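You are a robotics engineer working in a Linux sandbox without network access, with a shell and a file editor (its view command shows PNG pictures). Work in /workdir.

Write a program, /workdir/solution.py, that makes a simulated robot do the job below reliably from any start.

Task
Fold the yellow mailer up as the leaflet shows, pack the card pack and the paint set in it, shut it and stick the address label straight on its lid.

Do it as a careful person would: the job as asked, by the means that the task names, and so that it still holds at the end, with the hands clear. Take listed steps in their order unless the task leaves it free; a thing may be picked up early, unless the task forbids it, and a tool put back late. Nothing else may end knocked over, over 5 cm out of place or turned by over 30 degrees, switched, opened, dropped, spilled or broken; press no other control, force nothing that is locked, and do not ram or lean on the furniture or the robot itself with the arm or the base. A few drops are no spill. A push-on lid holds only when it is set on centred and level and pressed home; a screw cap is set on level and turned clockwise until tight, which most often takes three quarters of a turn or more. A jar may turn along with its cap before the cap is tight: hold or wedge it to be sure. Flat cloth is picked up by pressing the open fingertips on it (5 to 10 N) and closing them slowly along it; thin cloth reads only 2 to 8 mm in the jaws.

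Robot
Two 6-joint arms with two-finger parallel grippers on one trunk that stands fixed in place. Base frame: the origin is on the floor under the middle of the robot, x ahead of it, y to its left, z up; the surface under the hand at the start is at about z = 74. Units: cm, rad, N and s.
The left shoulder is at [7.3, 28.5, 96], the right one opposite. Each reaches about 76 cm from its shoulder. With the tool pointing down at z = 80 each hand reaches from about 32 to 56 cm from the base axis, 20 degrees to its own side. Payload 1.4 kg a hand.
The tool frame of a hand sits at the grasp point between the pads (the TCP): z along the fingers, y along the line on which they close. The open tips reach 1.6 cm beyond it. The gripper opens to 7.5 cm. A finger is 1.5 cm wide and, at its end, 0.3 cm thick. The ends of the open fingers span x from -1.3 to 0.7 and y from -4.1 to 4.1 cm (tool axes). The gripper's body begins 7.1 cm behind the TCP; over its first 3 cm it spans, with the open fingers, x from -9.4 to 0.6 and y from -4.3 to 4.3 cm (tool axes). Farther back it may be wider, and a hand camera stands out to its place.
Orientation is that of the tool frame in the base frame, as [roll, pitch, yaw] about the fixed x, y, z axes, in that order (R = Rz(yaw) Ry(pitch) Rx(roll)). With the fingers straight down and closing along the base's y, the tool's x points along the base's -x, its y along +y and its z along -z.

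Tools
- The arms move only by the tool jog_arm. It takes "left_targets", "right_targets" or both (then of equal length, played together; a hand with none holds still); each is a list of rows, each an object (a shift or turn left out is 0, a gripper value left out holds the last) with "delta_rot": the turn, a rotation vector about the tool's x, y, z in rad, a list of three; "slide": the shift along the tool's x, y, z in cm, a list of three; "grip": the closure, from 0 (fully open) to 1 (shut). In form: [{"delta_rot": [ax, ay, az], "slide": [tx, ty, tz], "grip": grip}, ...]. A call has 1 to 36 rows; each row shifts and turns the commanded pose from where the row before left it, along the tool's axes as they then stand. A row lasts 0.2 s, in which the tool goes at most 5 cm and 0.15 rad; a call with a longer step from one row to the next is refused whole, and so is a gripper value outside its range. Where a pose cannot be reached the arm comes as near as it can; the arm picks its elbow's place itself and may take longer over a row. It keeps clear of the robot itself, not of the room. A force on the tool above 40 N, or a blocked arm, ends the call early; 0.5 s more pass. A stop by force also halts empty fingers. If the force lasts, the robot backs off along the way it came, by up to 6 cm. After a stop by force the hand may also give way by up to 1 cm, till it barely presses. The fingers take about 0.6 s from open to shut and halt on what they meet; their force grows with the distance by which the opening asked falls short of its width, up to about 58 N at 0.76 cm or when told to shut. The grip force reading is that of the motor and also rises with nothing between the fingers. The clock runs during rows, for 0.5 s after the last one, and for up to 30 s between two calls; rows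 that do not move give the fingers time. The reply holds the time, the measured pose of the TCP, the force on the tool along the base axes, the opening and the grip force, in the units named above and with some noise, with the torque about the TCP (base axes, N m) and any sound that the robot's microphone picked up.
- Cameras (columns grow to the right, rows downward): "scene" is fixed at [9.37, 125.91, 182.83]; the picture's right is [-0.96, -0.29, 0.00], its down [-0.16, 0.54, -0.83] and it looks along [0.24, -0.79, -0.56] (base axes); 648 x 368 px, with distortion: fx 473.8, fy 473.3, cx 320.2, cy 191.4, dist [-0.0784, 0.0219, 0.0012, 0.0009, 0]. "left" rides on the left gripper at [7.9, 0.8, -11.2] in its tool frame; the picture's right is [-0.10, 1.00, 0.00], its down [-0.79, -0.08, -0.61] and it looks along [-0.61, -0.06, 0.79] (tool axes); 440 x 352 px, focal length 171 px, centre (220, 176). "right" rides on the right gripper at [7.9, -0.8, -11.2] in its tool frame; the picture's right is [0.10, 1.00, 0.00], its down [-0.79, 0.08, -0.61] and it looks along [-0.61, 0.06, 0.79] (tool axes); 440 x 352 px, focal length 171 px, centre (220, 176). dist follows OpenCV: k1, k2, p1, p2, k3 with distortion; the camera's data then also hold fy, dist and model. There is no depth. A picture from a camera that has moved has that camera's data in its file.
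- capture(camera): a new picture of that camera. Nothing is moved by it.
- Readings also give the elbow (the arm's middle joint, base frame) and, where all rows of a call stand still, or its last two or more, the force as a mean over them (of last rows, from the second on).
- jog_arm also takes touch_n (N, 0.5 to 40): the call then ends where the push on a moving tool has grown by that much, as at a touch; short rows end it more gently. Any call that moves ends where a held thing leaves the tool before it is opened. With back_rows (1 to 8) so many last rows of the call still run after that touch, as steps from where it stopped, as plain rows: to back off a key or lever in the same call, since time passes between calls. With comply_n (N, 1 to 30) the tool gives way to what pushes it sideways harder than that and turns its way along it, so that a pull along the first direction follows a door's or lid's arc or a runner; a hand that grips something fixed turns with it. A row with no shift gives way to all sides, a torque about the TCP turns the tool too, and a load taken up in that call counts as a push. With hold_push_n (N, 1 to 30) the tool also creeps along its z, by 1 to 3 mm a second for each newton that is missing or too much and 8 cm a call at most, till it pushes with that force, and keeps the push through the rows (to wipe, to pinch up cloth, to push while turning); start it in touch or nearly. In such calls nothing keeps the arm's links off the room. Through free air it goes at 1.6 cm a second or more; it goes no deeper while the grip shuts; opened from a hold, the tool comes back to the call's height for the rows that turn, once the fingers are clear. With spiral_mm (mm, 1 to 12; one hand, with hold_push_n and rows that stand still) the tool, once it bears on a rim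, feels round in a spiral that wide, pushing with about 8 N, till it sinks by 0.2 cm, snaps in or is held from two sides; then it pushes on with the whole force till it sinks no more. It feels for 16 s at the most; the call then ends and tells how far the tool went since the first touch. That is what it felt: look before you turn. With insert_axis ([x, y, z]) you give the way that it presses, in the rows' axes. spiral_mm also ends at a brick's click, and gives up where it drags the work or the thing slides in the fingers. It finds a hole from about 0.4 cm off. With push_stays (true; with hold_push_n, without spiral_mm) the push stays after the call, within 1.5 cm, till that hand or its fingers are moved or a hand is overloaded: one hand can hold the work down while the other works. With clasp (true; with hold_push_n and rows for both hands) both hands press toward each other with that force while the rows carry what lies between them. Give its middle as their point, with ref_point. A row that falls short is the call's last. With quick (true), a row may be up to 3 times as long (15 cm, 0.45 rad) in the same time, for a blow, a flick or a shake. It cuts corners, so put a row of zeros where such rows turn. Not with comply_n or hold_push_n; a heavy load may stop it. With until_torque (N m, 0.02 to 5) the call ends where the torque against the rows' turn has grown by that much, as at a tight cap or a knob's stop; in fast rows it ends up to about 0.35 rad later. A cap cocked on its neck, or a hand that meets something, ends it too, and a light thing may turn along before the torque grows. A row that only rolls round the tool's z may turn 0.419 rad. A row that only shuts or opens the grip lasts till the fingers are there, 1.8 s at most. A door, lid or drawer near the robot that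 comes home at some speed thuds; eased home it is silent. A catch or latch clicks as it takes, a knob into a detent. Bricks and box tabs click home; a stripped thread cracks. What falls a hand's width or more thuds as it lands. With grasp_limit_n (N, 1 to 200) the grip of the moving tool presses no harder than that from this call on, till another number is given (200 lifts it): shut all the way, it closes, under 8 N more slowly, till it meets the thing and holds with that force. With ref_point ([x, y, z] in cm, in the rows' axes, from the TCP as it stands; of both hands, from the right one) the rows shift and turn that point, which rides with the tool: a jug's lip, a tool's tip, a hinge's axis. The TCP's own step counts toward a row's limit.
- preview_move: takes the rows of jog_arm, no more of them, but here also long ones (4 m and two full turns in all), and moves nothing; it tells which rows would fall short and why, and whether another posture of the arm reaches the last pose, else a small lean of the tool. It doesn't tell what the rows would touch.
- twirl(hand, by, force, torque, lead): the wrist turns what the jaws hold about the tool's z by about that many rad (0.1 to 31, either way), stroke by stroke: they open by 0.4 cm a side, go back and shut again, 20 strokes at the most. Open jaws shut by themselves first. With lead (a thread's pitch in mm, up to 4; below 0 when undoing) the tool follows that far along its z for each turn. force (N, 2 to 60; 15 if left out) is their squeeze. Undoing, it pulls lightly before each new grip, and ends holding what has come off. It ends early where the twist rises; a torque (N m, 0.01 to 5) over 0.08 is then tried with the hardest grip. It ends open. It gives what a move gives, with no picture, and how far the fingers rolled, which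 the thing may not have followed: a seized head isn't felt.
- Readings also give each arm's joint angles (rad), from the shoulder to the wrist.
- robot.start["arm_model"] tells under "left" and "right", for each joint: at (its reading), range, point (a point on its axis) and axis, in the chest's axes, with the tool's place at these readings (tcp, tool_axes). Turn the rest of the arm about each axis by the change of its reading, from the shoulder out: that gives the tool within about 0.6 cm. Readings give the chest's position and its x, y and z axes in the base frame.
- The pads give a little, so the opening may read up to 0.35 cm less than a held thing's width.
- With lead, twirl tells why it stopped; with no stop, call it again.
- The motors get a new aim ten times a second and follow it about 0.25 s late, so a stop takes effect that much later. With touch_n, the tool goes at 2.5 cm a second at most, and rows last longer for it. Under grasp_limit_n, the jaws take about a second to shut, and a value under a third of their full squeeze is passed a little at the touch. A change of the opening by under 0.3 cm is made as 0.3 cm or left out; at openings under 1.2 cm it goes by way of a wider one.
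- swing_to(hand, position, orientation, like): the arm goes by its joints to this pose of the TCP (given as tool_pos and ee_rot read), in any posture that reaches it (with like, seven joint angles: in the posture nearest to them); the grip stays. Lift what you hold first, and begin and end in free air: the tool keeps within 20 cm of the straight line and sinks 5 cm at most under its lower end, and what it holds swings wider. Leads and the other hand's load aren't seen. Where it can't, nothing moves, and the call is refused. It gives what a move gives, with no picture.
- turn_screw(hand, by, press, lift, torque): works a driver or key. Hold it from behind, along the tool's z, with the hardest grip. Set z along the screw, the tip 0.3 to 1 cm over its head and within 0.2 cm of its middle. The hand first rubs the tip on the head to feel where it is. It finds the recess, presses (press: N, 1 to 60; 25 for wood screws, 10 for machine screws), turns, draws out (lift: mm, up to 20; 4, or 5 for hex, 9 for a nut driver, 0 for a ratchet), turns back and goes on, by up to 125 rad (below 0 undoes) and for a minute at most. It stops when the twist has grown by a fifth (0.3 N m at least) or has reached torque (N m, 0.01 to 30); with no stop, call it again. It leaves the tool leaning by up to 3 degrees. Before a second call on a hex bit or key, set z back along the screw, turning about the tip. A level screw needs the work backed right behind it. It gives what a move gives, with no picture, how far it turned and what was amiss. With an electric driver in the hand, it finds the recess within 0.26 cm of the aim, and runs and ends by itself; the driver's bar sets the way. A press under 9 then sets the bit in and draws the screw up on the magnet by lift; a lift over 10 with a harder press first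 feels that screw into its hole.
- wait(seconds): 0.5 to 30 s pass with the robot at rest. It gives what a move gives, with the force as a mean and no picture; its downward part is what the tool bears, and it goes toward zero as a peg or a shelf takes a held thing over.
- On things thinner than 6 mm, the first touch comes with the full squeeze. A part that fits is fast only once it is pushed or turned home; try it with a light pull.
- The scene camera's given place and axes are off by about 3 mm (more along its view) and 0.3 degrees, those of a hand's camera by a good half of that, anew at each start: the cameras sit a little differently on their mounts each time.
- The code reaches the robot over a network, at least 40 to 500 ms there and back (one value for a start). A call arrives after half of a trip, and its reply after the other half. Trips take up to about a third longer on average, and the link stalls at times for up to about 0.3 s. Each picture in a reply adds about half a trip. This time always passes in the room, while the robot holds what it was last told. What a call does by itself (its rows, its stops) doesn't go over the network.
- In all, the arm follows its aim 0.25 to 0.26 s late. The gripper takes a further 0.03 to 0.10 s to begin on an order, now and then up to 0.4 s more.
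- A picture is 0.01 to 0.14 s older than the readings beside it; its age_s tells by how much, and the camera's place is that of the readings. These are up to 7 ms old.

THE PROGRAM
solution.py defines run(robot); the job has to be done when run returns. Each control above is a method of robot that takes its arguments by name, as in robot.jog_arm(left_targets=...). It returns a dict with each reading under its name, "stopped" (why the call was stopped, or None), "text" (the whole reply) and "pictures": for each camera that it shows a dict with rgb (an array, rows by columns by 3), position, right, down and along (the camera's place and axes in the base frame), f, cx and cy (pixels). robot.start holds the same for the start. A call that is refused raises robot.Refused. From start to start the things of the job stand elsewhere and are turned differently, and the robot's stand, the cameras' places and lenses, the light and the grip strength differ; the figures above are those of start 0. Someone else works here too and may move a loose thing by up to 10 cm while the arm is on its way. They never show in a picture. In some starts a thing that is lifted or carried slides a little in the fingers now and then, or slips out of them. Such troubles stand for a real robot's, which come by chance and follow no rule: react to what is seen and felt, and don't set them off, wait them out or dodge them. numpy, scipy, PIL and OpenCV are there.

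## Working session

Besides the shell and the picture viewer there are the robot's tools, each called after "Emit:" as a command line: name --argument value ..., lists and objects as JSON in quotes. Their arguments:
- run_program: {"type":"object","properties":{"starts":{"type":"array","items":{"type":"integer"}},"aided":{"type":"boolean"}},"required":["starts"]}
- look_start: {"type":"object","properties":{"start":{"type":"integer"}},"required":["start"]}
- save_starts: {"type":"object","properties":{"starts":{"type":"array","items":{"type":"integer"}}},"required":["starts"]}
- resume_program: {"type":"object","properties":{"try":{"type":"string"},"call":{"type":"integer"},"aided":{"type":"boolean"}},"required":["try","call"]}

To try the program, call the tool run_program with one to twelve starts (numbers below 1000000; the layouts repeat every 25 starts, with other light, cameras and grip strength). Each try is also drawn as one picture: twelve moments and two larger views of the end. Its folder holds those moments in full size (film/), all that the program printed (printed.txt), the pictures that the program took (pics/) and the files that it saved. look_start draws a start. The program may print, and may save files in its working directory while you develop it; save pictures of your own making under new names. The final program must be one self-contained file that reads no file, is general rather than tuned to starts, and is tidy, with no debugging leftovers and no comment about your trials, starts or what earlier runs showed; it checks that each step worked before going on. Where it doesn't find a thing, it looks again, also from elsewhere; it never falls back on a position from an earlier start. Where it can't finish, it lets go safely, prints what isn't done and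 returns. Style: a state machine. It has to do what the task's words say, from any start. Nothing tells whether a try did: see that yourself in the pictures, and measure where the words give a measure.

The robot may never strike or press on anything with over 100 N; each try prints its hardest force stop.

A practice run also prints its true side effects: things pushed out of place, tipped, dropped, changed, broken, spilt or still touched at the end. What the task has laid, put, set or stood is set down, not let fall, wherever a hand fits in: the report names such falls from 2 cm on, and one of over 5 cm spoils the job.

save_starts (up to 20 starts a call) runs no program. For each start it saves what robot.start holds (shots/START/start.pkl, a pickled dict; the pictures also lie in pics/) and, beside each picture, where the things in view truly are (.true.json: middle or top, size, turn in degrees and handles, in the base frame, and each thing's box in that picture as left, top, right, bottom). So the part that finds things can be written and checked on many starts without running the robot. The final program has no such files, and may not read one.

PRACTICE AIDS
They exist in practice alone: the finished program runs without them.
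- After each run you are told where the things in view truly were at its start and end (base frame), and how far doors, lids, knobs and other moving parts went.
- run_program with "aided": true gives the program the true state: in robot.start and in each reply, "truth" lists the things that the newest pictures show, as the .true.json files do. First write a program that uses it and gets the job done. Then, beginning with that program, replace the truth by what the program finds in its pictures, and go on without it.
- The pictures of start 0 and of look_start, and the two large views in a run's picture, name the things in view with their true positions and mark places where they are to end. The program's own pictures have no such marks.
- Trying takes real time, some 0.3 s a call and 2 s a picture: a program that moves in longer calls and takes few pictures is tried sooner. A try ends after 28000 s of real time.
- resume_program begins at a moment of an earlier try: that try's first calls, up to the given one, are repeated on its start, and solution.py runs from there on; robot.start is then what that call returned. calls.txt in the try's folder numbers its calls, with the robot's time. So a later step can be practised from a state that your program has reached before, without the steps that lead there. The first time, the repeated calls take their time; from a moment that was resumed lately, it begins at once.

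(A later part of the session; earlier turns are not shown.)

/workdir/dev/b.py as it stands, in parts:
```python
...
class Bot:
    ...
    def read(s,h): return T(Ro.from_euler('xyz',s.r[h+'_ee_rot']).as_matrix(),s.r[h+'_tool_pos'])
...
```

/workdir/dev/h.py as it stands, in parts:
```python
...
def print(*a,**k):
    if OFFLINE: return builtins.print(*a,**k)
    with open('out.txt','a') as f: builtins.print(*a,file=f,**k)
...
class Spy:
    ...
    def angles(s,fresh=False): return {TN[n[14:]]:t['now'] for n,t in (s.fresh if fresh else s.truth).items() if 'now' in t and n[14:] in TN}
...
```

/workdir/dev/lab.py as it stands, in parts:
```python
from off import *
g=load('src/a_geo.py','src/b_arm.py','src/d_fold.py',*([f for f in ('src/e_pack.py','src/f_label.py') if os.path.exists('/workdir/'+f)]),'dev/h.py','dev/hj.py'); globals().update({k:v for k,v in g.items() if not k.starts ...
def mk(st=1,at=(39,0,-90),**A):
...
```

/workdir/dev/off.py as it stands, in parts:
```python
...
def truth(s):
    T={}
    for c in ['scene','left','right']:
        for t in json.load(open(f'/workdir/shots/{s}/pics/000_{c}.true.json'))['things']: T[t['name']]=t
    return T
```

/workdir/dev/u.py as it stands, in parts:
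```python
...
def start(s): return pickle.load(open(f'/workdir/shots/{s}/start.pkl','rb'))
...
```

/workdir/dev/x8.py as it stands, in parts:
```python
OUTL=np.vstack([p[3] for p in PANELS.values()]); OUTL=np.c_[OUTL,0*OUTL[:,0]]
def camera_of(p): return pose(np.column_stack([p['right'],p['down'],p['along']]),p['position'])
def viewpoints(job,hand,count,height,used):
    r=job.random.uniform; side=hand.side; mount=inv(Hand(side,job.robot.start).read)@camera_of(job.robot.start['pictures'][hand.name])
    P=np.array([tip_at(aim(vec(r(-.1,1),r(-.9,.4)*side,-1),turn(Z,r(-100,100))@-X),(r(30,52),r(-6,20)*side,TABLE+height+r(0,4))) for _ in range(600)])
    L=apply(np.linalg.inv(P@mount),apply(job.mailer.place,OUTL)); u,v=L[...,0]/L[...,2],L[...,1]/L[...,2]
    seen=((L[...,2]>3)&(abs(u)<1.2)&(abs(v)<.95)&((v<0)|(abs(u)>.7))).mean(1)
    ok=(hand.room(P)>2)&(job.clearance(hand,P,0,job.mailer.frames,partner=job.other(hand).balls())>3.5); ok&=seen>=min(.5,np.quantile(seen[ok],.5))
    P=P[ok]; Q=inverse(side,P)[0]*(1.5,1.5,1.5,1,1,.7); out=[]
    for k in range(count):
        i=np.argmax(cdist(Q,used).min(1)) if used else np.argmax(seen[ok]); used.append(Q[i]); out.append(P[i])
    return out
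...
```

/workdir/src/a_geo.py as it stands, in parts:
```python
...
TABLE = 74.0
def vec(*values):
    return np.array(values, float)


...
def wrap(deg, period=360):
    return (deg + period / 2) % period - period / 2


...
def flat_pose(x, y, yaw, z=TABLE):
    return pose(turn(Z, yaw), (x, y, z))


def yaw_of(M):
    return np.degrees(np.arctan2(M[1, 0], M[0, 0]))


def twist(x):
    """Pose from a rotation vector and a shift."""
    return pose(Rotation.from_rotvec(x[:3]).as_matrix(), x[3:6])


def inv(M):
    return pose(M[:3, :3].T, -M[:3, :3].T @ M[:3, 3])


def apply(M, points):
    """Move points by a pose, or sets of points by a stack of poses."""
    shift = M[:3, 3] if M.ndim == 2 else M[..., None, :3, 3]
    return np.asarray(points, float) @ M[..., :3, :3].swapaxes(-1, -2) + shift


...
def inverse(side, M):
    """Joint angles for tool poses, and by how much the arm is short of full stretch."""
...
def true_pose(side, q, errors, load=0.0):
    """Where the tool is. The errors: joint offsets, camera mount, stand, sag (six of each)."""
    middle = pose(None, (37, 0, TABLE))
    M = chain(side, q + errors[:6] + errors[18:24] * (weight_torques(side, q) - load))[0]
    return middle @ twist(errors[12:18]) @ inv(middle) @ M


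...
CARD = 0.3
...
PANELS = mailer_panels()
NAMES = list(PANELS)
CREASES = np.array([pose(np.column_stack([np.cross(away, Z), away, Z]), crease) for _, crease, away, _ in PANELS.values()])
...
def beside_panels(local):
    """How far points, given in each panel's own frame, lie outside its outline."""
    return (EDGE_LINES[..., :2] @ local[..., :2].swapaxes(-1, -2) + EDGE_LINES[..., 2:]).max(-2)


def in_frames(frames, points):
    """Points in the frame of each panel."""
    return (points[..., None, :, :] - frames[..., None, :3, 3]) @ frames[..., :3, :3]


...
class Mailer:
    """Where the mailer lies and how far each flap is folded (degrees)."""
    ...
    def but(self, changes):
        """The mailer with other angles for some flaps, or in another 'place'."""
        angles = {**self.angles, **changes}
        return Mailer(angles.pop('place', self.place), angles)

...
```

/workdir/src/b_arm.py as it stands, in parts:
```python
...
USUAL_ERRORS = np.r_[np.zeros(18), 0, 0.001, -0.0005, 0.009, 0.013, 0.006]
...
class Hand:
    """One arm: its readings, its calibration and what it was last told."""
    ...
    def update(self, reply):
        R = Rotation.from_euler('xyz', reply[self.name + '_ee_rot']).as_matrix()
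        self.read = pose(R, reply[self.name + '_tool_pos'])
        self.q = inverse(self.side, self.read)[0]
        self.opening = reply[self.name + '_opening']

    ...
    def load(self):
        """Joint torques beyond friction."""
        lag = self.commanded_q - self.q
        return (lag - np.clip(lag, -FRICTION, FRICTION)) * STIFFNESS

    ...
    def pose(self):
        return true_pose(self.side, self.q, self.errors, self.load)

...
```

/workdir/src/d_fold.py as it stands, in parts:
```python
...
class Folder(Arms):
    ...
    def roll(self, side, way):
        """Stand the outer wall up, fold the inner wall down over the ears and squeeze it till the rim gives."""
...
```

View /workdir/v/a.png

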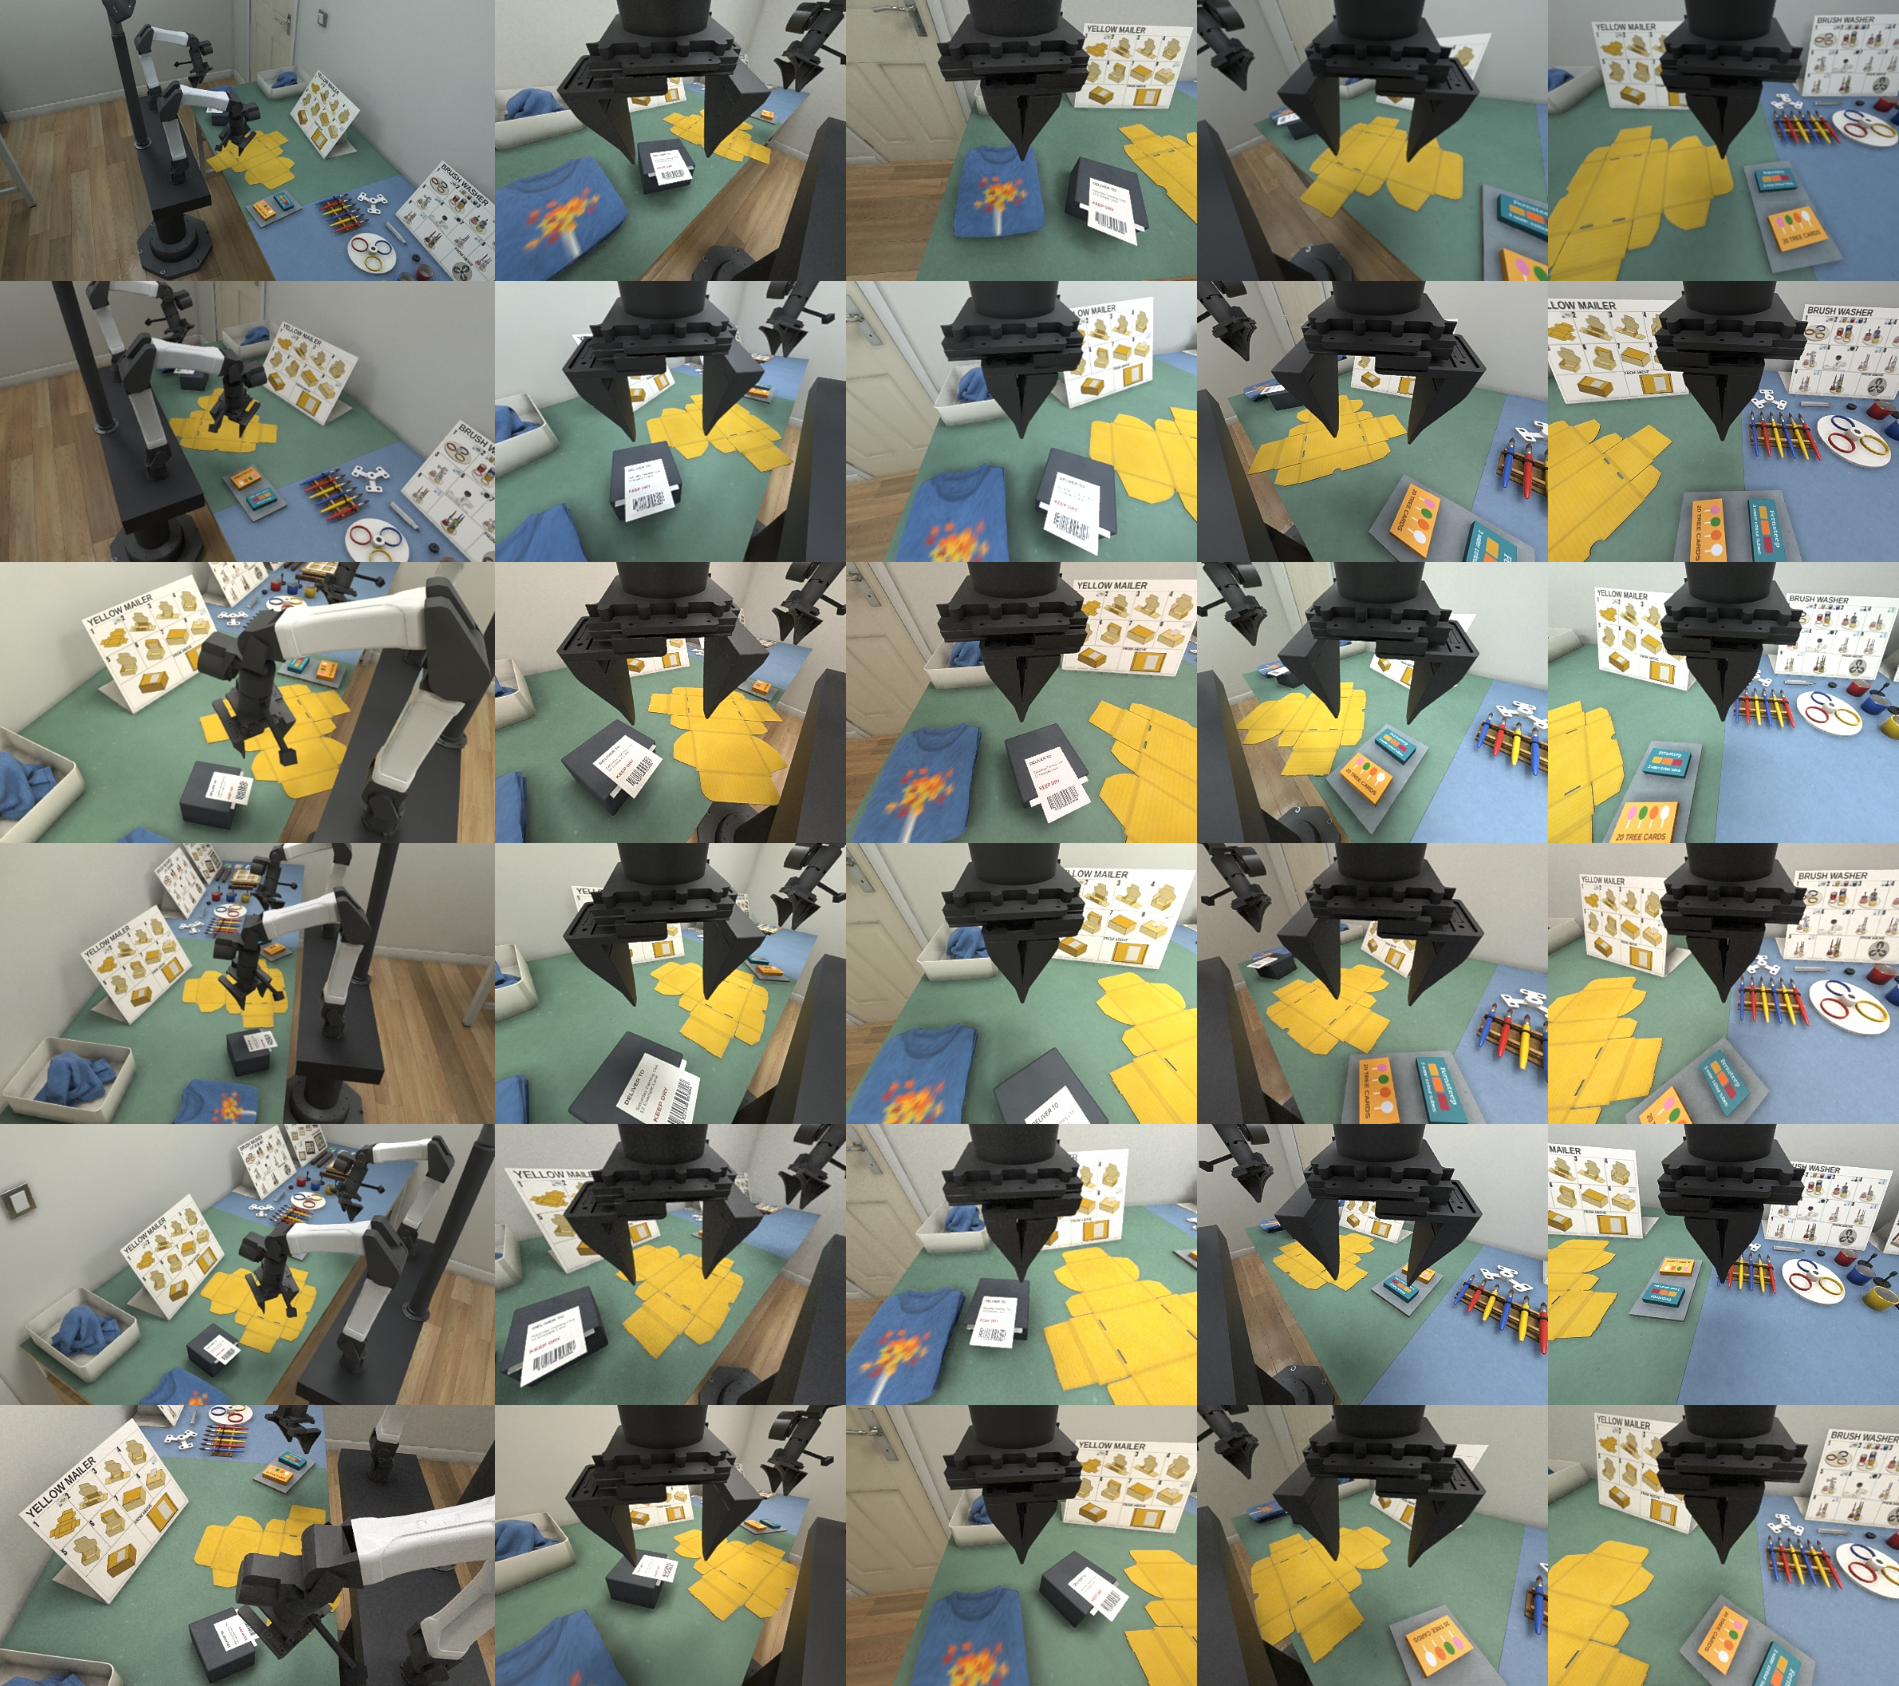

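```bash
cd /workdir; cat > src/c_see.py <<'EOF'


# ---------------------------------------------------------------- pictures

def ramp(value, low, high):
    return np.clip((value - low) / (high - low), 0, 1)


def camera_of(picture):
    return pose(np.column_stack([picture['right'], picture['down'], picture['along']]), picture['position'])


def climb(score, x, steps, rounds):
    """Pattern search for the highest score, halving the steps each round."""
    x, best = np.array(x, float), score(x)
    for step in np.multiply.outer(0.5 ** np.arange(rounds), np.r_[np.diag(steps), -np.diag(steps)]):
        for _ in range(12):
            before = best
            for move in step:
                value = score(x + move)
                if value > best:
                    x, best = x + move, value
            if best == before:
                break
    return x, best


class View:
    """A picture, its camera's pose, and how far that pose may be off (rad, cm)."""

    def __init__(self, picture, camera, doubt=(0.004, 0.12)):
        self.picture, self.camera, self.doubt = picture, camera, doubt
        self.rgb = cv2.GaussianBlur(picture['rgb'].astype(np.float32), (0, 0), 0.5)
        r, g, b = cv2.split(self.rgb)
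        self.yellow = np.maximum(r - b, 0)
        self.card = ramp(self.yellow / (r + 10), 0.5, 0.62)
        dark = (np.abs(g - r) < 0.13 * g + 5) & (np.abs(r - b) < 0.35 * r + 8) & (g < 110)
        self.dark = cv2.morphologyEx(dark.astype(np.float32), cv2.MORPH_OPEN, np.ones((4, 4)))
        self.clear = 1 - cv2.dilate(self.dark, np.ones((5, 5)))

    def project(self, points):
        lens = self.picture
        local = apply(inv(self.camera), points)
        xy = local[..., :2] / np.maximum(local[..., 2:], 0.3)
        if 'dist' in lens:
            k1, k2, p1, p2 = lens['dist'][:4]
            r = np.minimum(np.sum(xy * xy, -1, keepdims=True), 2)
            xy = xy * (1 + k1 * r + k2 * r * r + 2 * (xy @ (p2, p1))[..., None]) + r * (p2, p1)
        return xy * (lens['f'], lens.get('fy', lens['f'])) + (lens['cx'] - 0.5, lens['cy'] - 0.5)

    @staticmethod
    def at(layer, pixels):
        return map_coordinates(layer, [pixels[..., 1], pixels[..., 0]], order=1, prefilter=False)

    def cover(self, shapes):
        """The pixels that convex shapes, each given by its corners, cover."""
        mask = np.zeros(self.card.shape, np.uint8)
        for corners in np.clip(self.project(shapes) * 8, -3e4, 3e4).round().astype(np.int32):
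            cv2.fillConvexPoly(mask, cv2.convexHull(corners), 1, shift=3)
        return mask

    def total(self, layer, shapes):
        mask = self.cover(shapes)
        return cv2.mean(layer, mask)[0] * cv2.countNonZero(mask)

    @cached_property
    def card_votes(self):
        return (2 * self.card - 1) * (1 - self.dark)


# ---------------------------------------------------------------- following the mailer

def edge_marks():
    """Marks along the panels' edges and the base's slots: panel, place, outward normal, crease (or -1)."""
    marks = []
    for index, (name, (parent, _, _, outline)) in enumerate(PANELS.items()):
        for a, b in zip(outline, np.roll(outline, -1, 0)):
            length = np.linalg.norm(b - a)
            normal = np.cross(vec(*(b - a), 0) / length, Z)
            for t in np.arange(0.35, length - 0.3, 0.5):
                x, y = a + (b - a) * t / length
                beyond = beside_panels((vec(x, y, 0) + 0.03 * normal)[None, None])[:, 0] < 0
                other = NAMES[beyond.argmax()] if beyond.any() else None
                crease = -1 if other is None else index if other == parent else NAMES.index(other)
                notch, tab = y < -11 and abs(x) < 1.3, abs(x) > 21.9 and 1.9 < abs(y) < 4.4
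                if not notch and not tab:
                    marks.append((index, (x, y, CARD / 2), normal, crease))
    for s, t, edge, y in product((1, -1), (1, -1), (1, -1), (2.4, 2.9, 3.4, 3.9)):
        marks.append((0, (8.65 * s - 0.21 * edge, t * y, CARD / 2), edge * X, -1))
    return map(np.array, zip(*marks))


def lineage(name):
    return [] if name is None else [name] + lineage(PANELS[name][0])


OWNER, MARK, OUTWARD, ON_CREASE = edge_marks()
CARRIES = np.array([[name in lineage(other) for other in NAMES] for name in NAMES])
CORNERS = np.array([np.resize(np.c_[outline, np.full(len(outline), CARD / 2)], (10, 3)) for *_, outline in PANELS.values()])
Edges = namedtuple('Edges', 'points pixels normals length broad')


def edges_in(view, mailers, marks):
    """How marks appear to a camera, for several states of the mailer; a hidden mark has no length."""
    frames = np.array([mailer.frames for mailer in mailers])
    bends = np.array([[mailer.angles[name] for name in NAMES] + [90] for mailer in mailers])
    R, origin = frames[:, OWNER[marks], :3, :3], frames[:, OWNER[marks], :3, 3]
    points, outward = (np.einsum('hnij,nj->hni', R, v[marks]) for v in (MARK, OUTWARD))
    face = np.sign(np.sum((view.camera[:3, 3] - origin) * R[..., 2], -1, keepdims=True) - CARD / 2)
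    points = points + origin + face * R[..., 2] * CARD / 2
    pixels = view.project(points)
    along = view.project(points + 0.5 * np.cross(R[..., 2], outward)) - pixels
    length = np.linalg.norm(along, axis=-1) + 1e-6
    normals = face * along[..., ::-1] * (-1, 1) / length[..., None]
    broad = np.sum((pixels - view.project(points - outward)) * normals, -1)

    eye, local = in_frames(frames, view.camera[None, :3, 3]), in_frames(frames, points)
    above, below = eye[..., 2] - CARD / 2, local[..., 2] - CARD / 2
    behind = below * np.sign(above) < -0.2
    crossing = eye + (local - eye) * (above / np.where(behind, above - below, 1))[..., None]
    hidden = np.any(behind & (beside_panels(crossing) < 0.1), axis=1)
    ahead = apply(inv(view.camera), points)[..., 2] > 2
    shown = ahead & ~hidden & (np.abs(bends[:, ON_CREASE[marks]]) > 35)
    return Edges(points, pixels, normals, np.minimum(length, 6) * shown, broad)


def contrast(view, edges, offsets, reach):
    """Step in yellow across edges at offsets (px), and whether card, and no robot, is seen there."""
    def layer(values, by):
        return view.at(values, edges.pixels[..., None, :] + (offsets + by)[:, None] * edges.normals[..., None, :])

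    inner, outer = layer(view.yellow, -reach), layer(view.yellow, reach)
    card = np.maximum(layer(view.card, -2), layer(view.card, 2) * (edges.broad[..., None] < 1.5))
    return np.abs(inner - outer), np.maximum(inner, outer) + 15, card, layer(view.clear, 0)


def support(views, mailers, marks):
    """How well pictures bear out the marks, and how well they could, for several states of the mailer."""
    found = possible = 0
    for view in views:
        edges = edges_in(view, mailers, marks)
        step, level, card, clear = (a[..., 0] for a in contrast(view, edges, np.zeros(1), 2))
        votes = card * (1.3 * ramp(step / level, 0.05, 0.25) + 0.7) - 1
        found, possible = found + np.sum(votes * clear * edges.length, 1), possible + np.sum(clear * edges.length, 1)
    return found, possible


def scan(views, mailer, name, spread):
    """Try one flap at other angles; `spread` tells how far it may well be off."""
    changes = np.arange(-3 * spread, 3 * spread + 1, 2.5)
    changes = changes[(mailer.angles[name] + changes > -16) & (mailer.angles[name] + changes < 172)]
    mailers = [mailer.but({name: mailer.angles[name] + change}) for change in changes]
    lowest = np.array([apply(other.frames, CORNERS)[..., 2].min() for other in mailers])
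    marks = CARRIES[NAMES.index(name), OWNER]
    scores = support(views, mailers, marks)[0] - 5 * (changes / spread) ** 2 - 100 * np.maximum(TABLE - lowest, 0)
    return mailers[scores.argmax()]


def match(view, mailer, reach):
    """Marks that find an edge within reach (px): panels, points, misses (px), their gradients and weights."""
    edges = Edges(*(a[0] for a in edges_in(view, [mailer], slice(None))))
    offsets = np.arange(-reach, reach + 0.1, 0.5)
    step, level, card, clear = contrast(view, edges, offsets, 1)
    rows = np.arange(len(step))
    best = np.clip(np.argmax(step / level.max(1)[:, None] * card * clear * (1 - 0.5 * (offsets / reach) ** 2), 1), 1, len(offsets) - 2)
    a, b, c = (step[rows, best + k] for k in (-1, 0, 1))
    misses = offsets[best] + np.clip((c - a) / (4 * np.maximum(2 * b - a - c, 1e-3)), -0.5, 0.5)
    slopes = np.stack([np.sum((view.project(edges.points + 0.1 * axis) - edges.pixels) * edges.normals, 1) * 10
                       for axis in (X, Y, Z)], 1)
    noise = np.hypot(0.5, np.where(ON_CREASE < 0, 0.06, 0.15) * np.linalg.norm(slopes, axis=1))
    weights = ramp(b / level[rows, best], 0.06, 0.3) * (card * clear)[rows, best] * edges.length / 16 / noise ** 2
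    weights /= 1 + (misses / np.maximum(2 * noise, reach / 3)) ** 2
    used = weights > 0
    return OWNER[used], edges.points[used], misses[used], slopes[used], weights[used]


def snap(views, mailer, spreads, slide, reaches):
    """Fit the mailer, and the cameras within their doubt, to the edges. Also gives the fit's information matrix."""
    prior = np.r_[0.1 * slide, slide, slide, np.radians(spreads), np.repeat([view.doubt for view in views], 3)]
    total, first = np.zeros(len(prior)), 3 + len(NAMES)
    for reach in reaches:
        flaps = mailer.frames @ CREASES
        normal, pull = np.diag(prior ** -2.0), -total / prior ** 2
        for i, view in enumerate(views):
            owners, points, misses, slopes, weights = match(view, mailer, reach)
            R, eye = view.camera[:3, :3], view.camera[:3, 3]
            J = np.zeros((len(points), len(prior)))
            J[:, :3] = np.c_[np.cross(points - mailer.place[:3, 3], slopes)[:, 2], slopes[:, :2]]
            J[:, 3:first] = CARRIES.T[owners] * np.sum(
                np.cross(points[:, None] - flaps[:, :3, 3], slopes[:, None]) * flaps[:, :3, 0], -1)
            J[:, first + 6 * i:][:, :6] = -np.c_[np.cross(points - eye, slopes) @ R, slopes @ R]
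            normal, pull = normal + J.T * weights @ J, pull + J.T @ (weights * misses)
        x = np.linalg.solve(normal, pull)
        total += x
        place = flat_pose(*mailer.place[:2, 3] + x[1:3], yaw_of(mailer.place) + np.degrees(x[0]))
        mailer = Mailer(place, {name: mailer.angles[name] + np.degrees(d) for name, d in zip(NAMES, x[3:])})
        for view, change in zip(views, x[first:].reshape(-1, 6)):
            view.camera = view.camera @ twist(change)
    return mailer, normal


def silhouette(views, mailer):
    shapes = apply(mailer.frames, CORNERS)
    return sum(view.total(view.card_votes, shapes) * (np.linalg.norm(view.camera[:3, 3] - shapes[0, 0]) / view.picture['f']) ** 2
               for view in views)


def search(views, mailer, guesses):
    """The place, from guesses (x, y, yaw) on, where the mailer's outline covers most card and least else."""
    def score(x):
        return silhouette(views, mailer.but({'place': flat_pose(*x)}))

    tops = sorted(guesses, key=score)[-4:]
    return mailer.but({'place': flat_pose(*max((climb(score, x, (2, 2, 8), 4) for x in tops), key=lambda r: r[1])[0])})


def find_camera(view, mailer, rough):
    """Correct a camera's pose by the mailer as it is known. Gives the information matrix of that pose."""
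    start, view.doubt = view.camera, (0.1, 3)

    def score(x):
        view.camera = start @ twist(np.r_[x, 0, 0, 0])
        return view.total(view.card_votes, apply(mailer.frames, CORNERS))

    if rough:
        score(climb(score, np.zeros(3), (0.04, 0.04, 0.04), 3)[0])
    return snap([view], mailer, np.full(len(NAMES), 0.01), 0.001, (16, 12, 8, 5, 3, 3, 3)[0 if rough else 2:])[1][-6:, -6:]
EOF
cat > dev/vl.py <<'EOF'
import glob,time
from off import *
g=load('src/a_geo.py','src/b_arm.py','src/c_see.py','src/d_fold.py','src/e_pack.py','src/f_label.py','dev/h.py'); globals().update({k:v for k,v in g.items() if not k.startswith('__')})
def shots(run): return [dict(pickle.load(open(f,'rb')),n=int(f[-7:-4])) for f in sorted(glob.glob('/workdir/runs/%s/shot_*.pkl'%run))]
def true_mailer(d):
    sp=Spy.__new__(Spy); sp.truth=d['truth']; sp.fresh={n:d['truth'][n] for n in d['fresh']}; return sp.mailer()
def draw(view,mailer,s=2,col=(255,0,0),im=None):
    if im is None: im=cv2.resize(view.picture['rgb'],None,fx=s,fy=s,interpolation=cv2.INTER_CUBIC)
    e=edges_in(view,[mailer],slice(None))
    for p in e.pixels[0][e.length[0]>0]:
        if abs(p).max()<2000: cv2.circle(im,tuple(((p+.5)*s*8-4).round().astype(int).tolist()),6,col,-1,cv2.LINE_AA,3)
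    return im
def sheet(ims,c,out='/workdir/v/a.png'):
    h,w=max(i.shape[0] for i in ims),max(i.shape[1] for i in ims); ims=[np.pad(i,((0,h-i.shape[0]),(0,w-i.shape[1]),(0,0))) for i in ims]; ims+=[0*ims[0]]*(-len(ims)%c)
    cv2.imwrite(out,np.vstack([np.hstack(ims[i:i+c]) for i in range(0,len(ims),c)])[:,:,::-1])
def mount_of(start,side): h=Hand(side,start); return inv(h.read)@camera_of(start['pictures'][h.name])
def hand_view(d,start,errors):
    side=1 if d['cam']=='left' else -1; m=mount_of(start,side); q=inverse(side,camera_of(d['pic'])@inv(m))[0]; e=errors[side]
    return View(d['pic'],true_pose(side,q,e)@twist(e[6:12])@m),side,q
EOF
cat > dev/t1.py <<'EOF'
from vl import *
ims=[]
for st in (1,25,28,37,40,42,48):
    run='068_start%d'%st; D=shots(run); S=pickle.load(open('/workdir/runs/%s/start.pkl'%run,'rb')); E={1:USUAL_ERRORS,-1:USUAL_ERRORS}; T=true_mailer(D[0])
    V=[View(D[0]['pic'],camera_of(D[0]['pic'])),hand_view(D[1],S,E)[0],hand_view(D[15],S,E)[0]]
    t=time.time(); m=search(V,Mailer(np.eye(4)),list(product((30,40,50),(-15,-5,5,15),range(0,360,20)))); t=time.time()-t
    out=[]
    for d in D[1:-1]:
        v,side,q=hand_view(d,S,E); c=v.camera; N=find_camera(v,m,True); f,p=support([v],[m],slice(None)); out.append('%.2f'%(f/p)[0])
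        if st==28 and d['cam']=='right': ims.append(draw(v,m,1))
    print(st,(m.place[:2,3]-T.place[:2,3]).round(1),round(wrap(yaw_of(m.place)-yaw_of(T.place)),1),'%.1fs'%t,' '.join(out).replace('0.','.'))
sheet(ims,4)
EOF
cd dev; time python3 t1.py
```

```text
bash:  9815 Killed                     python3 t1.py

real	0m5.930s
user	0m1.914s
sys	0m3.590s
```

View /workdir/v/a.png

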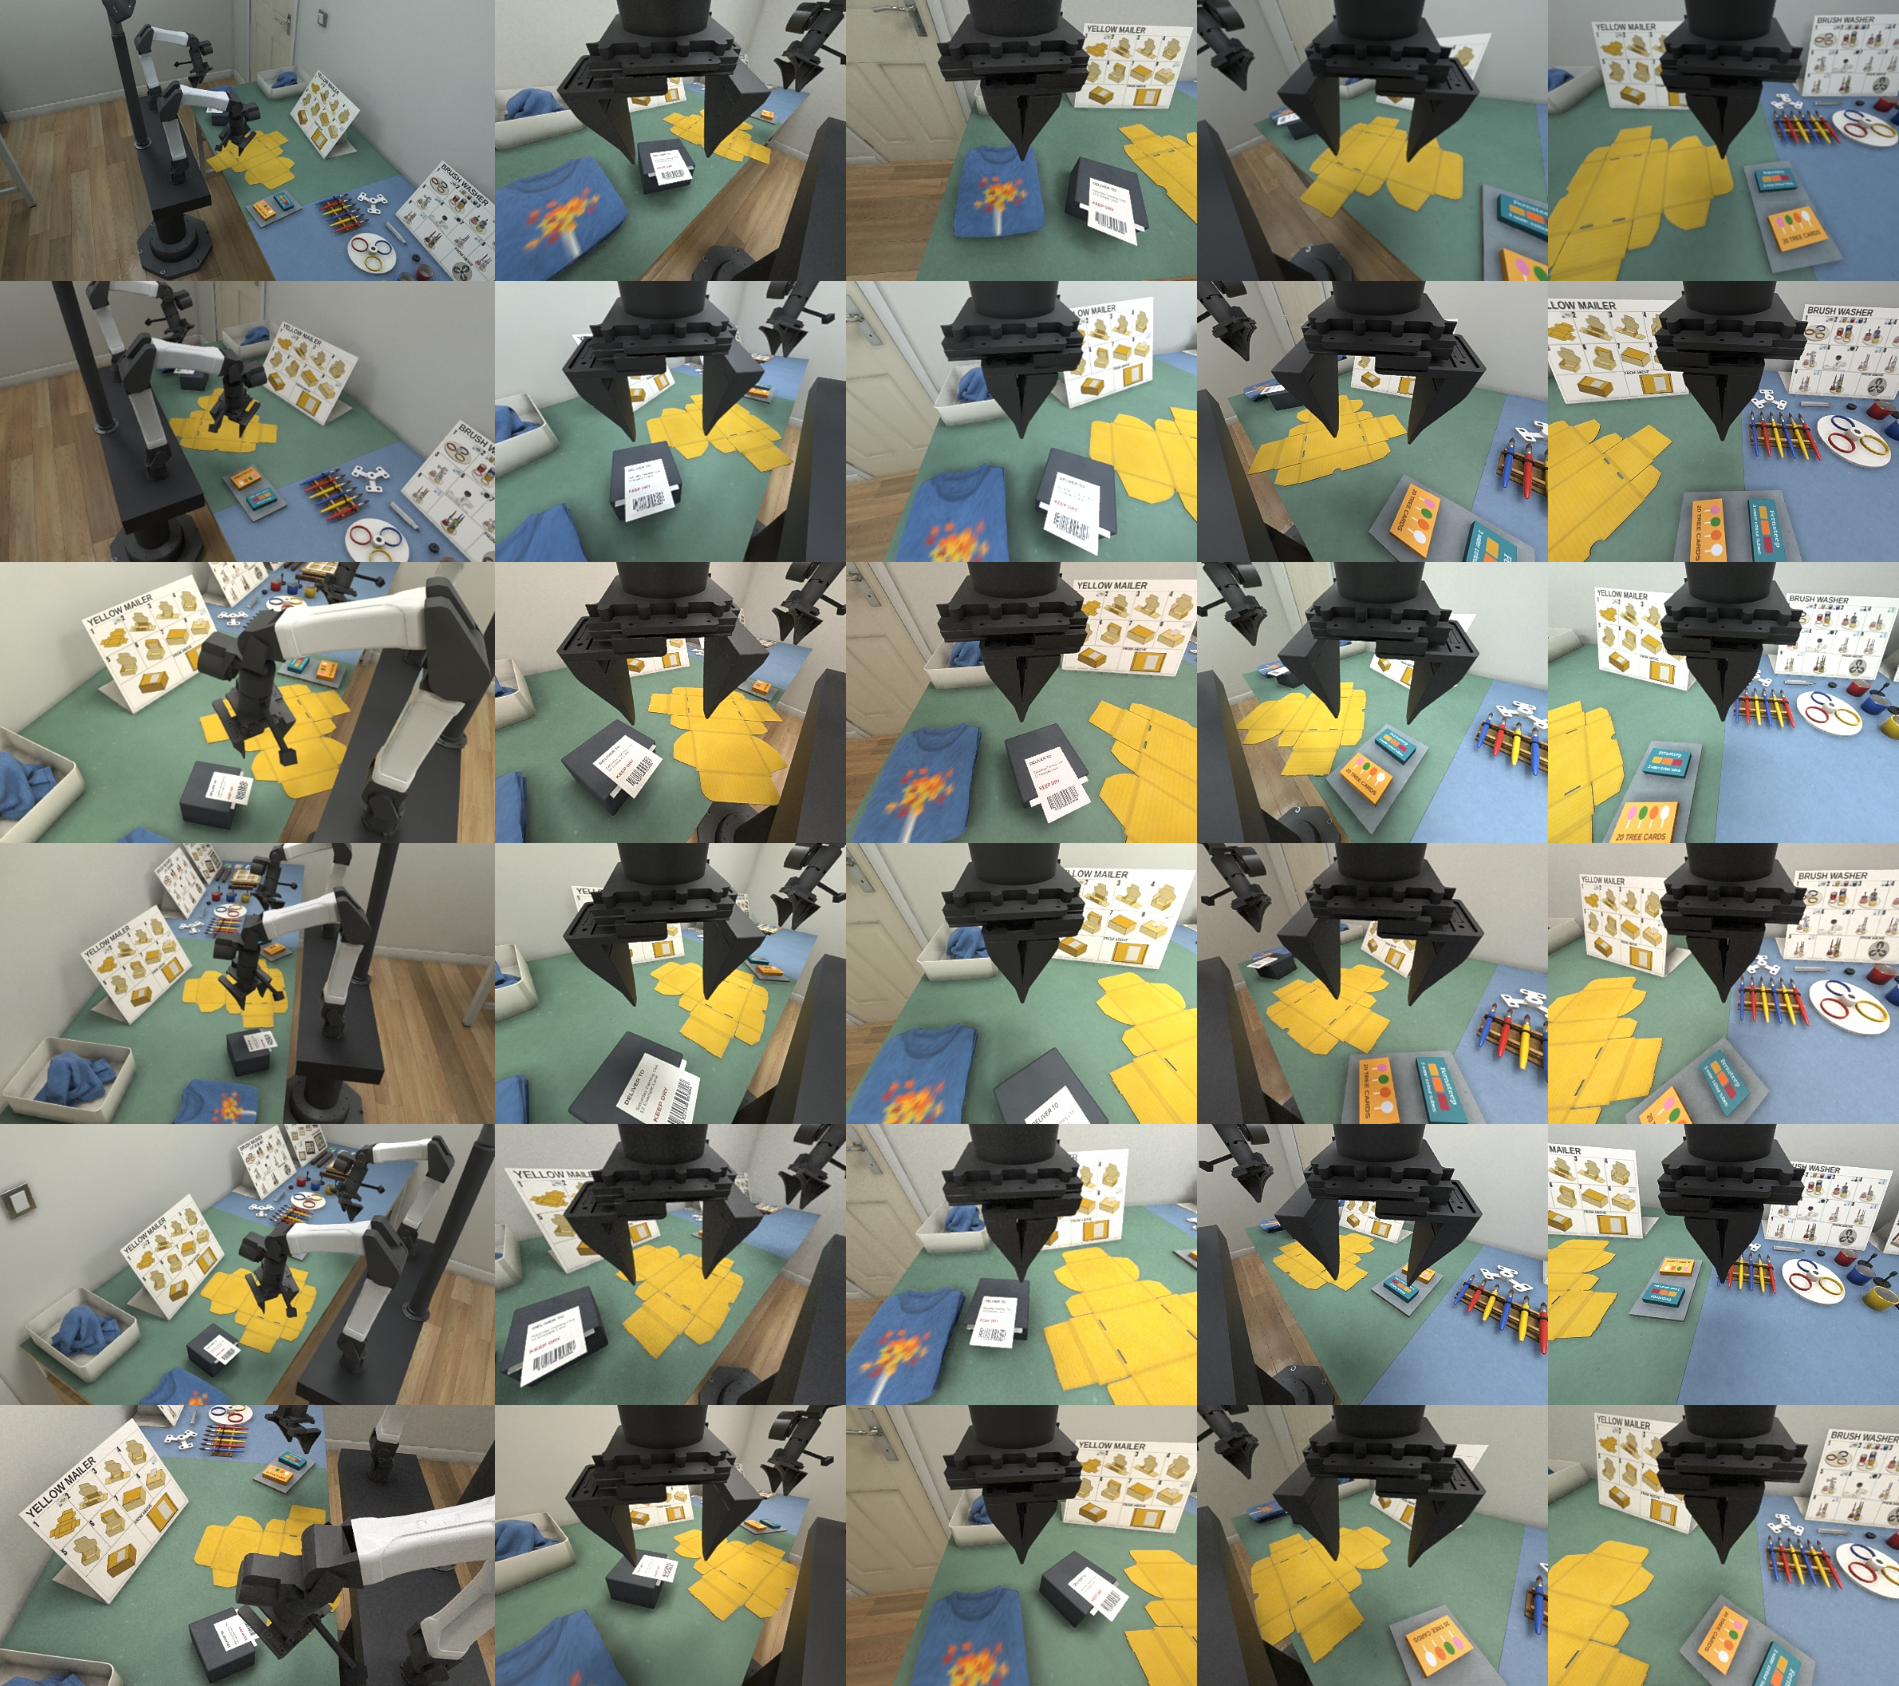

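```bash
cd /workdir/dev; free -m | head -2; (ulimit -v 3000000; timeout 100 python3 t1.py 2>&1 | tail -8)
```

```text
               total        used        free      shared  buff/cache   available
Mem:            3984         268        3803          13          73        3716
    v,side,q=hand_view(d,S,E); c=v.camera; N=find_camera(v,m,True); f,p=support([v],[m],slice(None)); out.append('%.2f'%(f/p)[0])
                                             ~~~~~~~~~~~^^^^^^^^^^
  File "sol", line 807, in find_camera
  File "sol", line 765, in snap
  File "sol", line 741, in match
  File "sol", line 701, in edges_in
  File "sol", line 273, in beside_panels
numpy._core._exceptions._ArrayMemoryError: Unable to allocate 1.53 GiB for an array with shape (1099, 17, 10, 1099) and data type float64
```

```bash
cd /workdir/dev; python3 - <<'EOF'
s=open('/workdir/src/c_see.py').read()
s=s.replace("R, origin = frames[:, OWNER[marks], :3, :3], frames[:, OWNER[marks], :3, 3]","R, origin = frames[..., :3, :3][:, OWNER[marks]], frames[..., :3, 3][:, OWNER[marks]]")
open('/workdir/src/c_see.py','w').write(s)
EOF
(ulimit -v 3000000; time python3 t1.py 2>&1 | tail -8)
```

```text
1 [10.3 -4.2] 128.5 0.3s -.30 -.39 -.27 -.33 -.44 -.31 -.28 -.14 -.21 -.20 -.37 -.36 -.33 -.41 -.25 -.26 -.38 -.34 -.20 -.26 -.31 -.20 -.20 -.32 -.41 -.23 -.30 -.35
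25 [ 6.9 -5.1] -112.5 0.3s -.17 -.32 -.32 -.39 -.23 -.34 -.21 -.32 -.36 -.23 -.27 -.30 -.23 -.32 -.36 -.33 -.23 -.32 -.26 -.16 -.25 -.41 -.27 -.21 -.30 -.28 -.33 -.29
28 [ 2.  -0.9] 7.9 0.3s .43 .28 .43 .29 .36 .40 .54 .32 .42 .28 .41 .45 .42 .52 .53 .55 .75 .62 .69 .67 .73 .60 .56 .61 .66 .61 .57 .58
37 [-0.5 -0.4] -1.5 0.4s .64 .66 .76 .66 .66 .61 .65 .57 .62 .67 .57 .70 .61 .59 .50 .54 .57 .49 .37 .36 .54 .29 .43 .51 .50 .50 .42 .49
40 [10. -4.] 121.5 0.3s -.31 -.55 -.12 -.36 -.36 -.34 -.41 -.28 -.33 -.36 -.45 -.39 -.36 -.45 -.24 -.39 -.20 -.29 -.11 -.08 -.34 -.29 -.13 -.27 -.38 -.29 -.22 -.20
42 [ 0.1 -0.3] 0.5 0.3s .54 .60 .79 .59 .69 .61 .65 .74 .66 .62 .64 .53 .57 .74 .45 .49 .64 .55 .54 .66 .57 .53 .28 .69 .50 .61 .63 .66
48 [9.6 5.4] -125.4 0.3s -.23 -.26 -.21 -.26 -.22 -.36 -.33 -.28 -.26 -.14 -.27 -.34 -.19 -.17 -.32 -.29 -.41 -.41 -.22 -.23 -.27 -.38 -.20 -.17 -.31 -.27 -.36 -.31
real	0m22.138s
user	0m21.777s
sys	0m0.241s
```

```bash
cd /workdir/dev; python3 - <<'EOF'
s=open('/workdir/src/c_see.py').read()
a=s.index('def search('); b=s.index('def find_camera')
s=s[:a]+'''def best_place(score, spots, yaws, step):
    """The highest scoring (x, y, yaw), sought from the best of some spots for each of some yaws."""
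    starts = [max(((*spot, yaw) for spot in spots), key=score) for yaw in yaws]
    tops = sorted((climb(score, x, (step, step, 8), 2) for x in starts), key=lambda found: found[1])[-3:]
    return max((climb(score, x, (step / 4, step / 4, 2), 3) for x, _ in tops), key=lambda found: found[1])


def search(views, mailer, spots, yaws):
    """The mailer in the place where its outline covers most card and least else."""
    x, _ = best_place(lambda x: silhouette(views, mailer.but({'place': flat_pose(*x)})), spots, yaws, 3)
    return mailer.but({'place': flat_pose(*x)})


'''+s[b:]
open('/workdir/src/c_see.py','w').write(s)
EOF
sed -i 's/list(product((30,40,50),(-15,-5,5,15),range(0,360,20)))/list(product((30,40,50),(-15,-5,5,15))),range(0,360,20)/' t1.py; (ulimit -v 3000000; time python3 t1.py 2>&1 | tail -8)
```

```text
1 [10.3 -4.2] 128.5 0.7s -.30 -.39 -.27 -.33 -.44 -.31 -.28 -.14 -.21 -.20 -.37 -.36 -.33 -.41 -.25 -.26 -.38 -.34 -.20 -.26 -.31 -.20 -.20 -.32 -.41 -.23 -.30 -.35
25 [ 7.3 -4.8] -112.0 0.7s -.15 -.30 -.34 -.39 -.20 -.33 -.19 -.29 -.37 -.24 -.25 -.32 -.29 -.36 -.34 -.34 -.23 -.31 -.27 -.17 -.29 -.42 -.28 -.19 -.40 -.29 -.32 -.29
28 [ 2.  -0.9] 7.9 0.7s .43 .28 .43 .29 .36 .40 .54 .32 .42 .28 .41 .45 .42 .52 .53 .55 .75 .62 .69 .67 .73 .60 .56 .61 .66 .61 .57 .58
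37 [-0.3 -0.3] -0.5 0.6s .64 .66 .76 .66 .66 .61 .65 .57 .62 .67 .57 .70 .61 .59 .50 .54 .57 .49 .37 .36 .54 .30 .43 .51 .50 .51 .42 .49
40 [0. 0.] -0.5 0.7s .57 .18 .48 .58 .48 .55 .49 .47 .62 .08 .29 .38 .56 .54 .56 .66 .70 .69 .72 .60 .64 .72 .75 .54 .60 .72 .70 .80
42 [ 0.  -0.5] 0.5 0.7s .54 .60 .79 .59 .69 .61 .65 .73 .66 .62 .64 .53 .57 .74 .45 .49 .64 .55 .54 .66 .58 .53 .28 .68 .50 .61 .63 .66
48 [-0.1  1.2] 0.6 0.7s .62 .71 .82 .80 .77 .81 .75 .78 .89 .72 .26 .44 .80 .82 .66 .69 .72 .80 .79 .66 .75 .88 .71 .66 .72 .70 .85 .89
real	0m24.660s
user	0m24.497s
sys	0m0.134s
```

```bash
cd /workdir/dev; cat > t1.py <<'EOF'
from vl import *
E={1:USUAL_ERRORS,-1:USUAL_ERRORS}
for st in range(25):
    S=pickle.load(open('/workdir/shots/%d/start.pkl'%st,'rb')); t=truth(st)['yellow mailer']; out=str(st)
    for c,p in S['pictures'].items():
        v=View(p,camera_of(p)); m=search([v],Mailer(np.eye(4)),list(product((30,40,50),(-15,-5,5,15))),range(0,360,20)); find_camera(v,m,False); f,q=support([v],[m],slice(None))
        out+=' | %s %4.1f %4.0f s%.2f/%4.0f'%(c[0],np.linalg.norm(m.place[:2,3]-t['centre'][:2]),wrap(yaw_of(m.place)-t['yaw']),f[0]/q[0],q[0])
    print(out)
for st in (1,25,28,37,40,42,48):
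    run='068_start%d'%st; D=shots(run); S=pickle.load(open('/workdir/runs/%s/start.pkl'%run,'rb')); T=true_mailer(D[0]); out=str(st)
    for v in [View(D[0]['pic'],camera_of(D[0]['pic'])),hand_view(D[1],S,E)[0],hand_view(D[15],S,E)[0]]:
        m=search([v],Mailer(np.eye(4)),list(product((30,40,50),(-15,-5,5,15))),range(0,360,20)); find_camera(v,m,False); f,q=support([v],[m],slice(None))
        out+=' | %4.1f %4.0f s%.2f/%4.0f'%(np.linalg.norm(m.place[:2,3]-T.place[:2,3]),wrap(yaw_of(m.place)-yaw_of(T.place)),f[0]/q[0],q[0])
    print(out)
EOF
(ulimit -v 3000000; time python3 t1.py 2>&1 | tail -38)
```

```text
0 | s 11.0  117 s-0.11/ 321 | r  9.1 -112 s-0.39/ 734 | l 13.8 -132 s-0.38/ 645
1 | s  0.4    0 s0.45/ 517 | r 14.5 -140 s-0.32/ 610 | l 11.6  124 s-0.39/ 811
2 | s  0.7    0 s0.44/ 676 | r 14.4 -136 s-0.29/ 607 | l 12.4  102 s-0.35/ 353
3 | s  1.0    1 s0.58/ 574 | r 15.0  140 s-0.28/ 613 | l  4.3    1 s-0.14/ 429
4 | s  0.8   -0 s0.62/ 494 | r 13.7 -132 s-0.36/ 852 | l 16.8  138 s-0.28/ 637
5 | s  0.6   -1 s0.61/ 272 | r 11.7 -129 s-0.29/ 436 | l 12.8  130 s-0.32/ 576
6 | s  0.7   -1 s0.47/ 469 | r 12.7  138 s-0.41/ 596 | l 12.9  120 s-0.27/ 672
7 | s  0.7   -0 s0.51/ 510 | r 11.7  136 s-0.34/ 483 | l 12.8  122 s-0.21/ 694
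8 | s 10.2  118 s-0.39/ 567 | r 12.3 -126 s-0.46/ 771 | l 12.7  131 s-0.35/ 694
9 | s  0.7    1 s0.56/ 518 | r 13.3 -130 s-0.26/ 681 | l  8.5  120 s-0.44/ 557
10 | s  1.0    1 s0.37/ 463 | r 11.2 -145 s-0.04/ 311 | l 14.4  130 s-0.18/ 615
11 | s 10.9 -125 s-0.24/ 523 | r 13.1 -136 s-0.37/ 551 | l 14.8  140 s-0.40/ 498
12 | s  0.3   -1 s0.58/ 692 | r  9.2  102 s-0.26/ 631 | l  0.8    0 s0.56/ 755
13 | s  0.0    1 s0.59/ 637 | r 14.5  132 s-0.37/ 639 | l  7.9  103 s-0.19/ 616
14 | s  0.7   -1 s0.44/ 524 | r 10.6 -120 s-0.47/ 308 | l 12.6  137 s-0.52/ 456
15 | s 13.3  152 s-0.16/ 455 | r 13.9 -134 s-0.41/ 797 | l 12.4  125 s-0.27/ 699
16 | s  1.0   -1 s0.24/ 414 | r 11.9 -129 s-0.38/ 724 | l  9.4  127 s-0.41/ 558
17 | s  0.4   -1 s0.51/ 515 | r 17.4 -135 s-0.21/ 344 | l 11.9  123 s-0.33/ 836
18 | s  0.4    0 s0.65/ 633 | r  9.8 -104 s-0.32/ 663 | l 13.3  122 s-0.22/ 374
19 | s  0.7    0 s0.33/ 437 | r 14.1 -116 s-0.31/ 764 | l 13.9  129 s-0.35/ 781
20 | s  1.1    1 s0.57/ 466 | r 11.2 -161 s-0.44/ 363 | l 13.5  115 s-0.36/ 358
21 | s  0.9    1 s0.56/ 496 | r 12.4 -129 s-0.21/ 350 | l  9.8  110 s-0.30/ 633
22 | s 13.4  136 s-0.33/ 354 | r 13.7  134 s-0.31/ 576 | l 12.1  120 s-0.22/ 564
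23 | s  0.6    0 s0.59/ 529 | r 11.8 -116 s-0.17/ 543 | l  7.6  110 s-0.28/ 817
24 | s  0.2    0 s0.65/ 447 | r 15.8 -138 s-0.25/ 585 | l 13.2  120 s-0.25/ 660
1 |  0.1    0 s0.55/ 470 |  2.0   -2 s0.57/ 544 | 14.2 -134 s-0.22/ 495
25 |  0.6    0 s0.36/ 346 | 10.7  126 s-0.26/ 272 |  9.1 -112 s-0.34/ 610
28 |  1.2   -1 s0.46/ 395 |  2.8    6 s0.43/ 490 | 13.9  138 s-0.27/ 501
37 |  1.0   -1 s0.69/ 507 |  0.4    0 s0.64/ 655 | 13.7  130 s-0.26/ 553
40 |  1.0    1 s0.64/ 357 |  0.3    1 s0.57/ 502 | 12.4 -136 s-0.37/ 582
42 |  0.4    0 s0.63/ 460 | 12.5  121 s-0.19/ 533 | 13.4 -126 s-0.05/ 397
48 |  0.6   -0 s0.78/ 326 |  0.9    3 s0.62/ 549 | 13.4 -120 s-0.14/ 664
real	0m33.226s
user	0m33.020s
sys	0m0.165s
```

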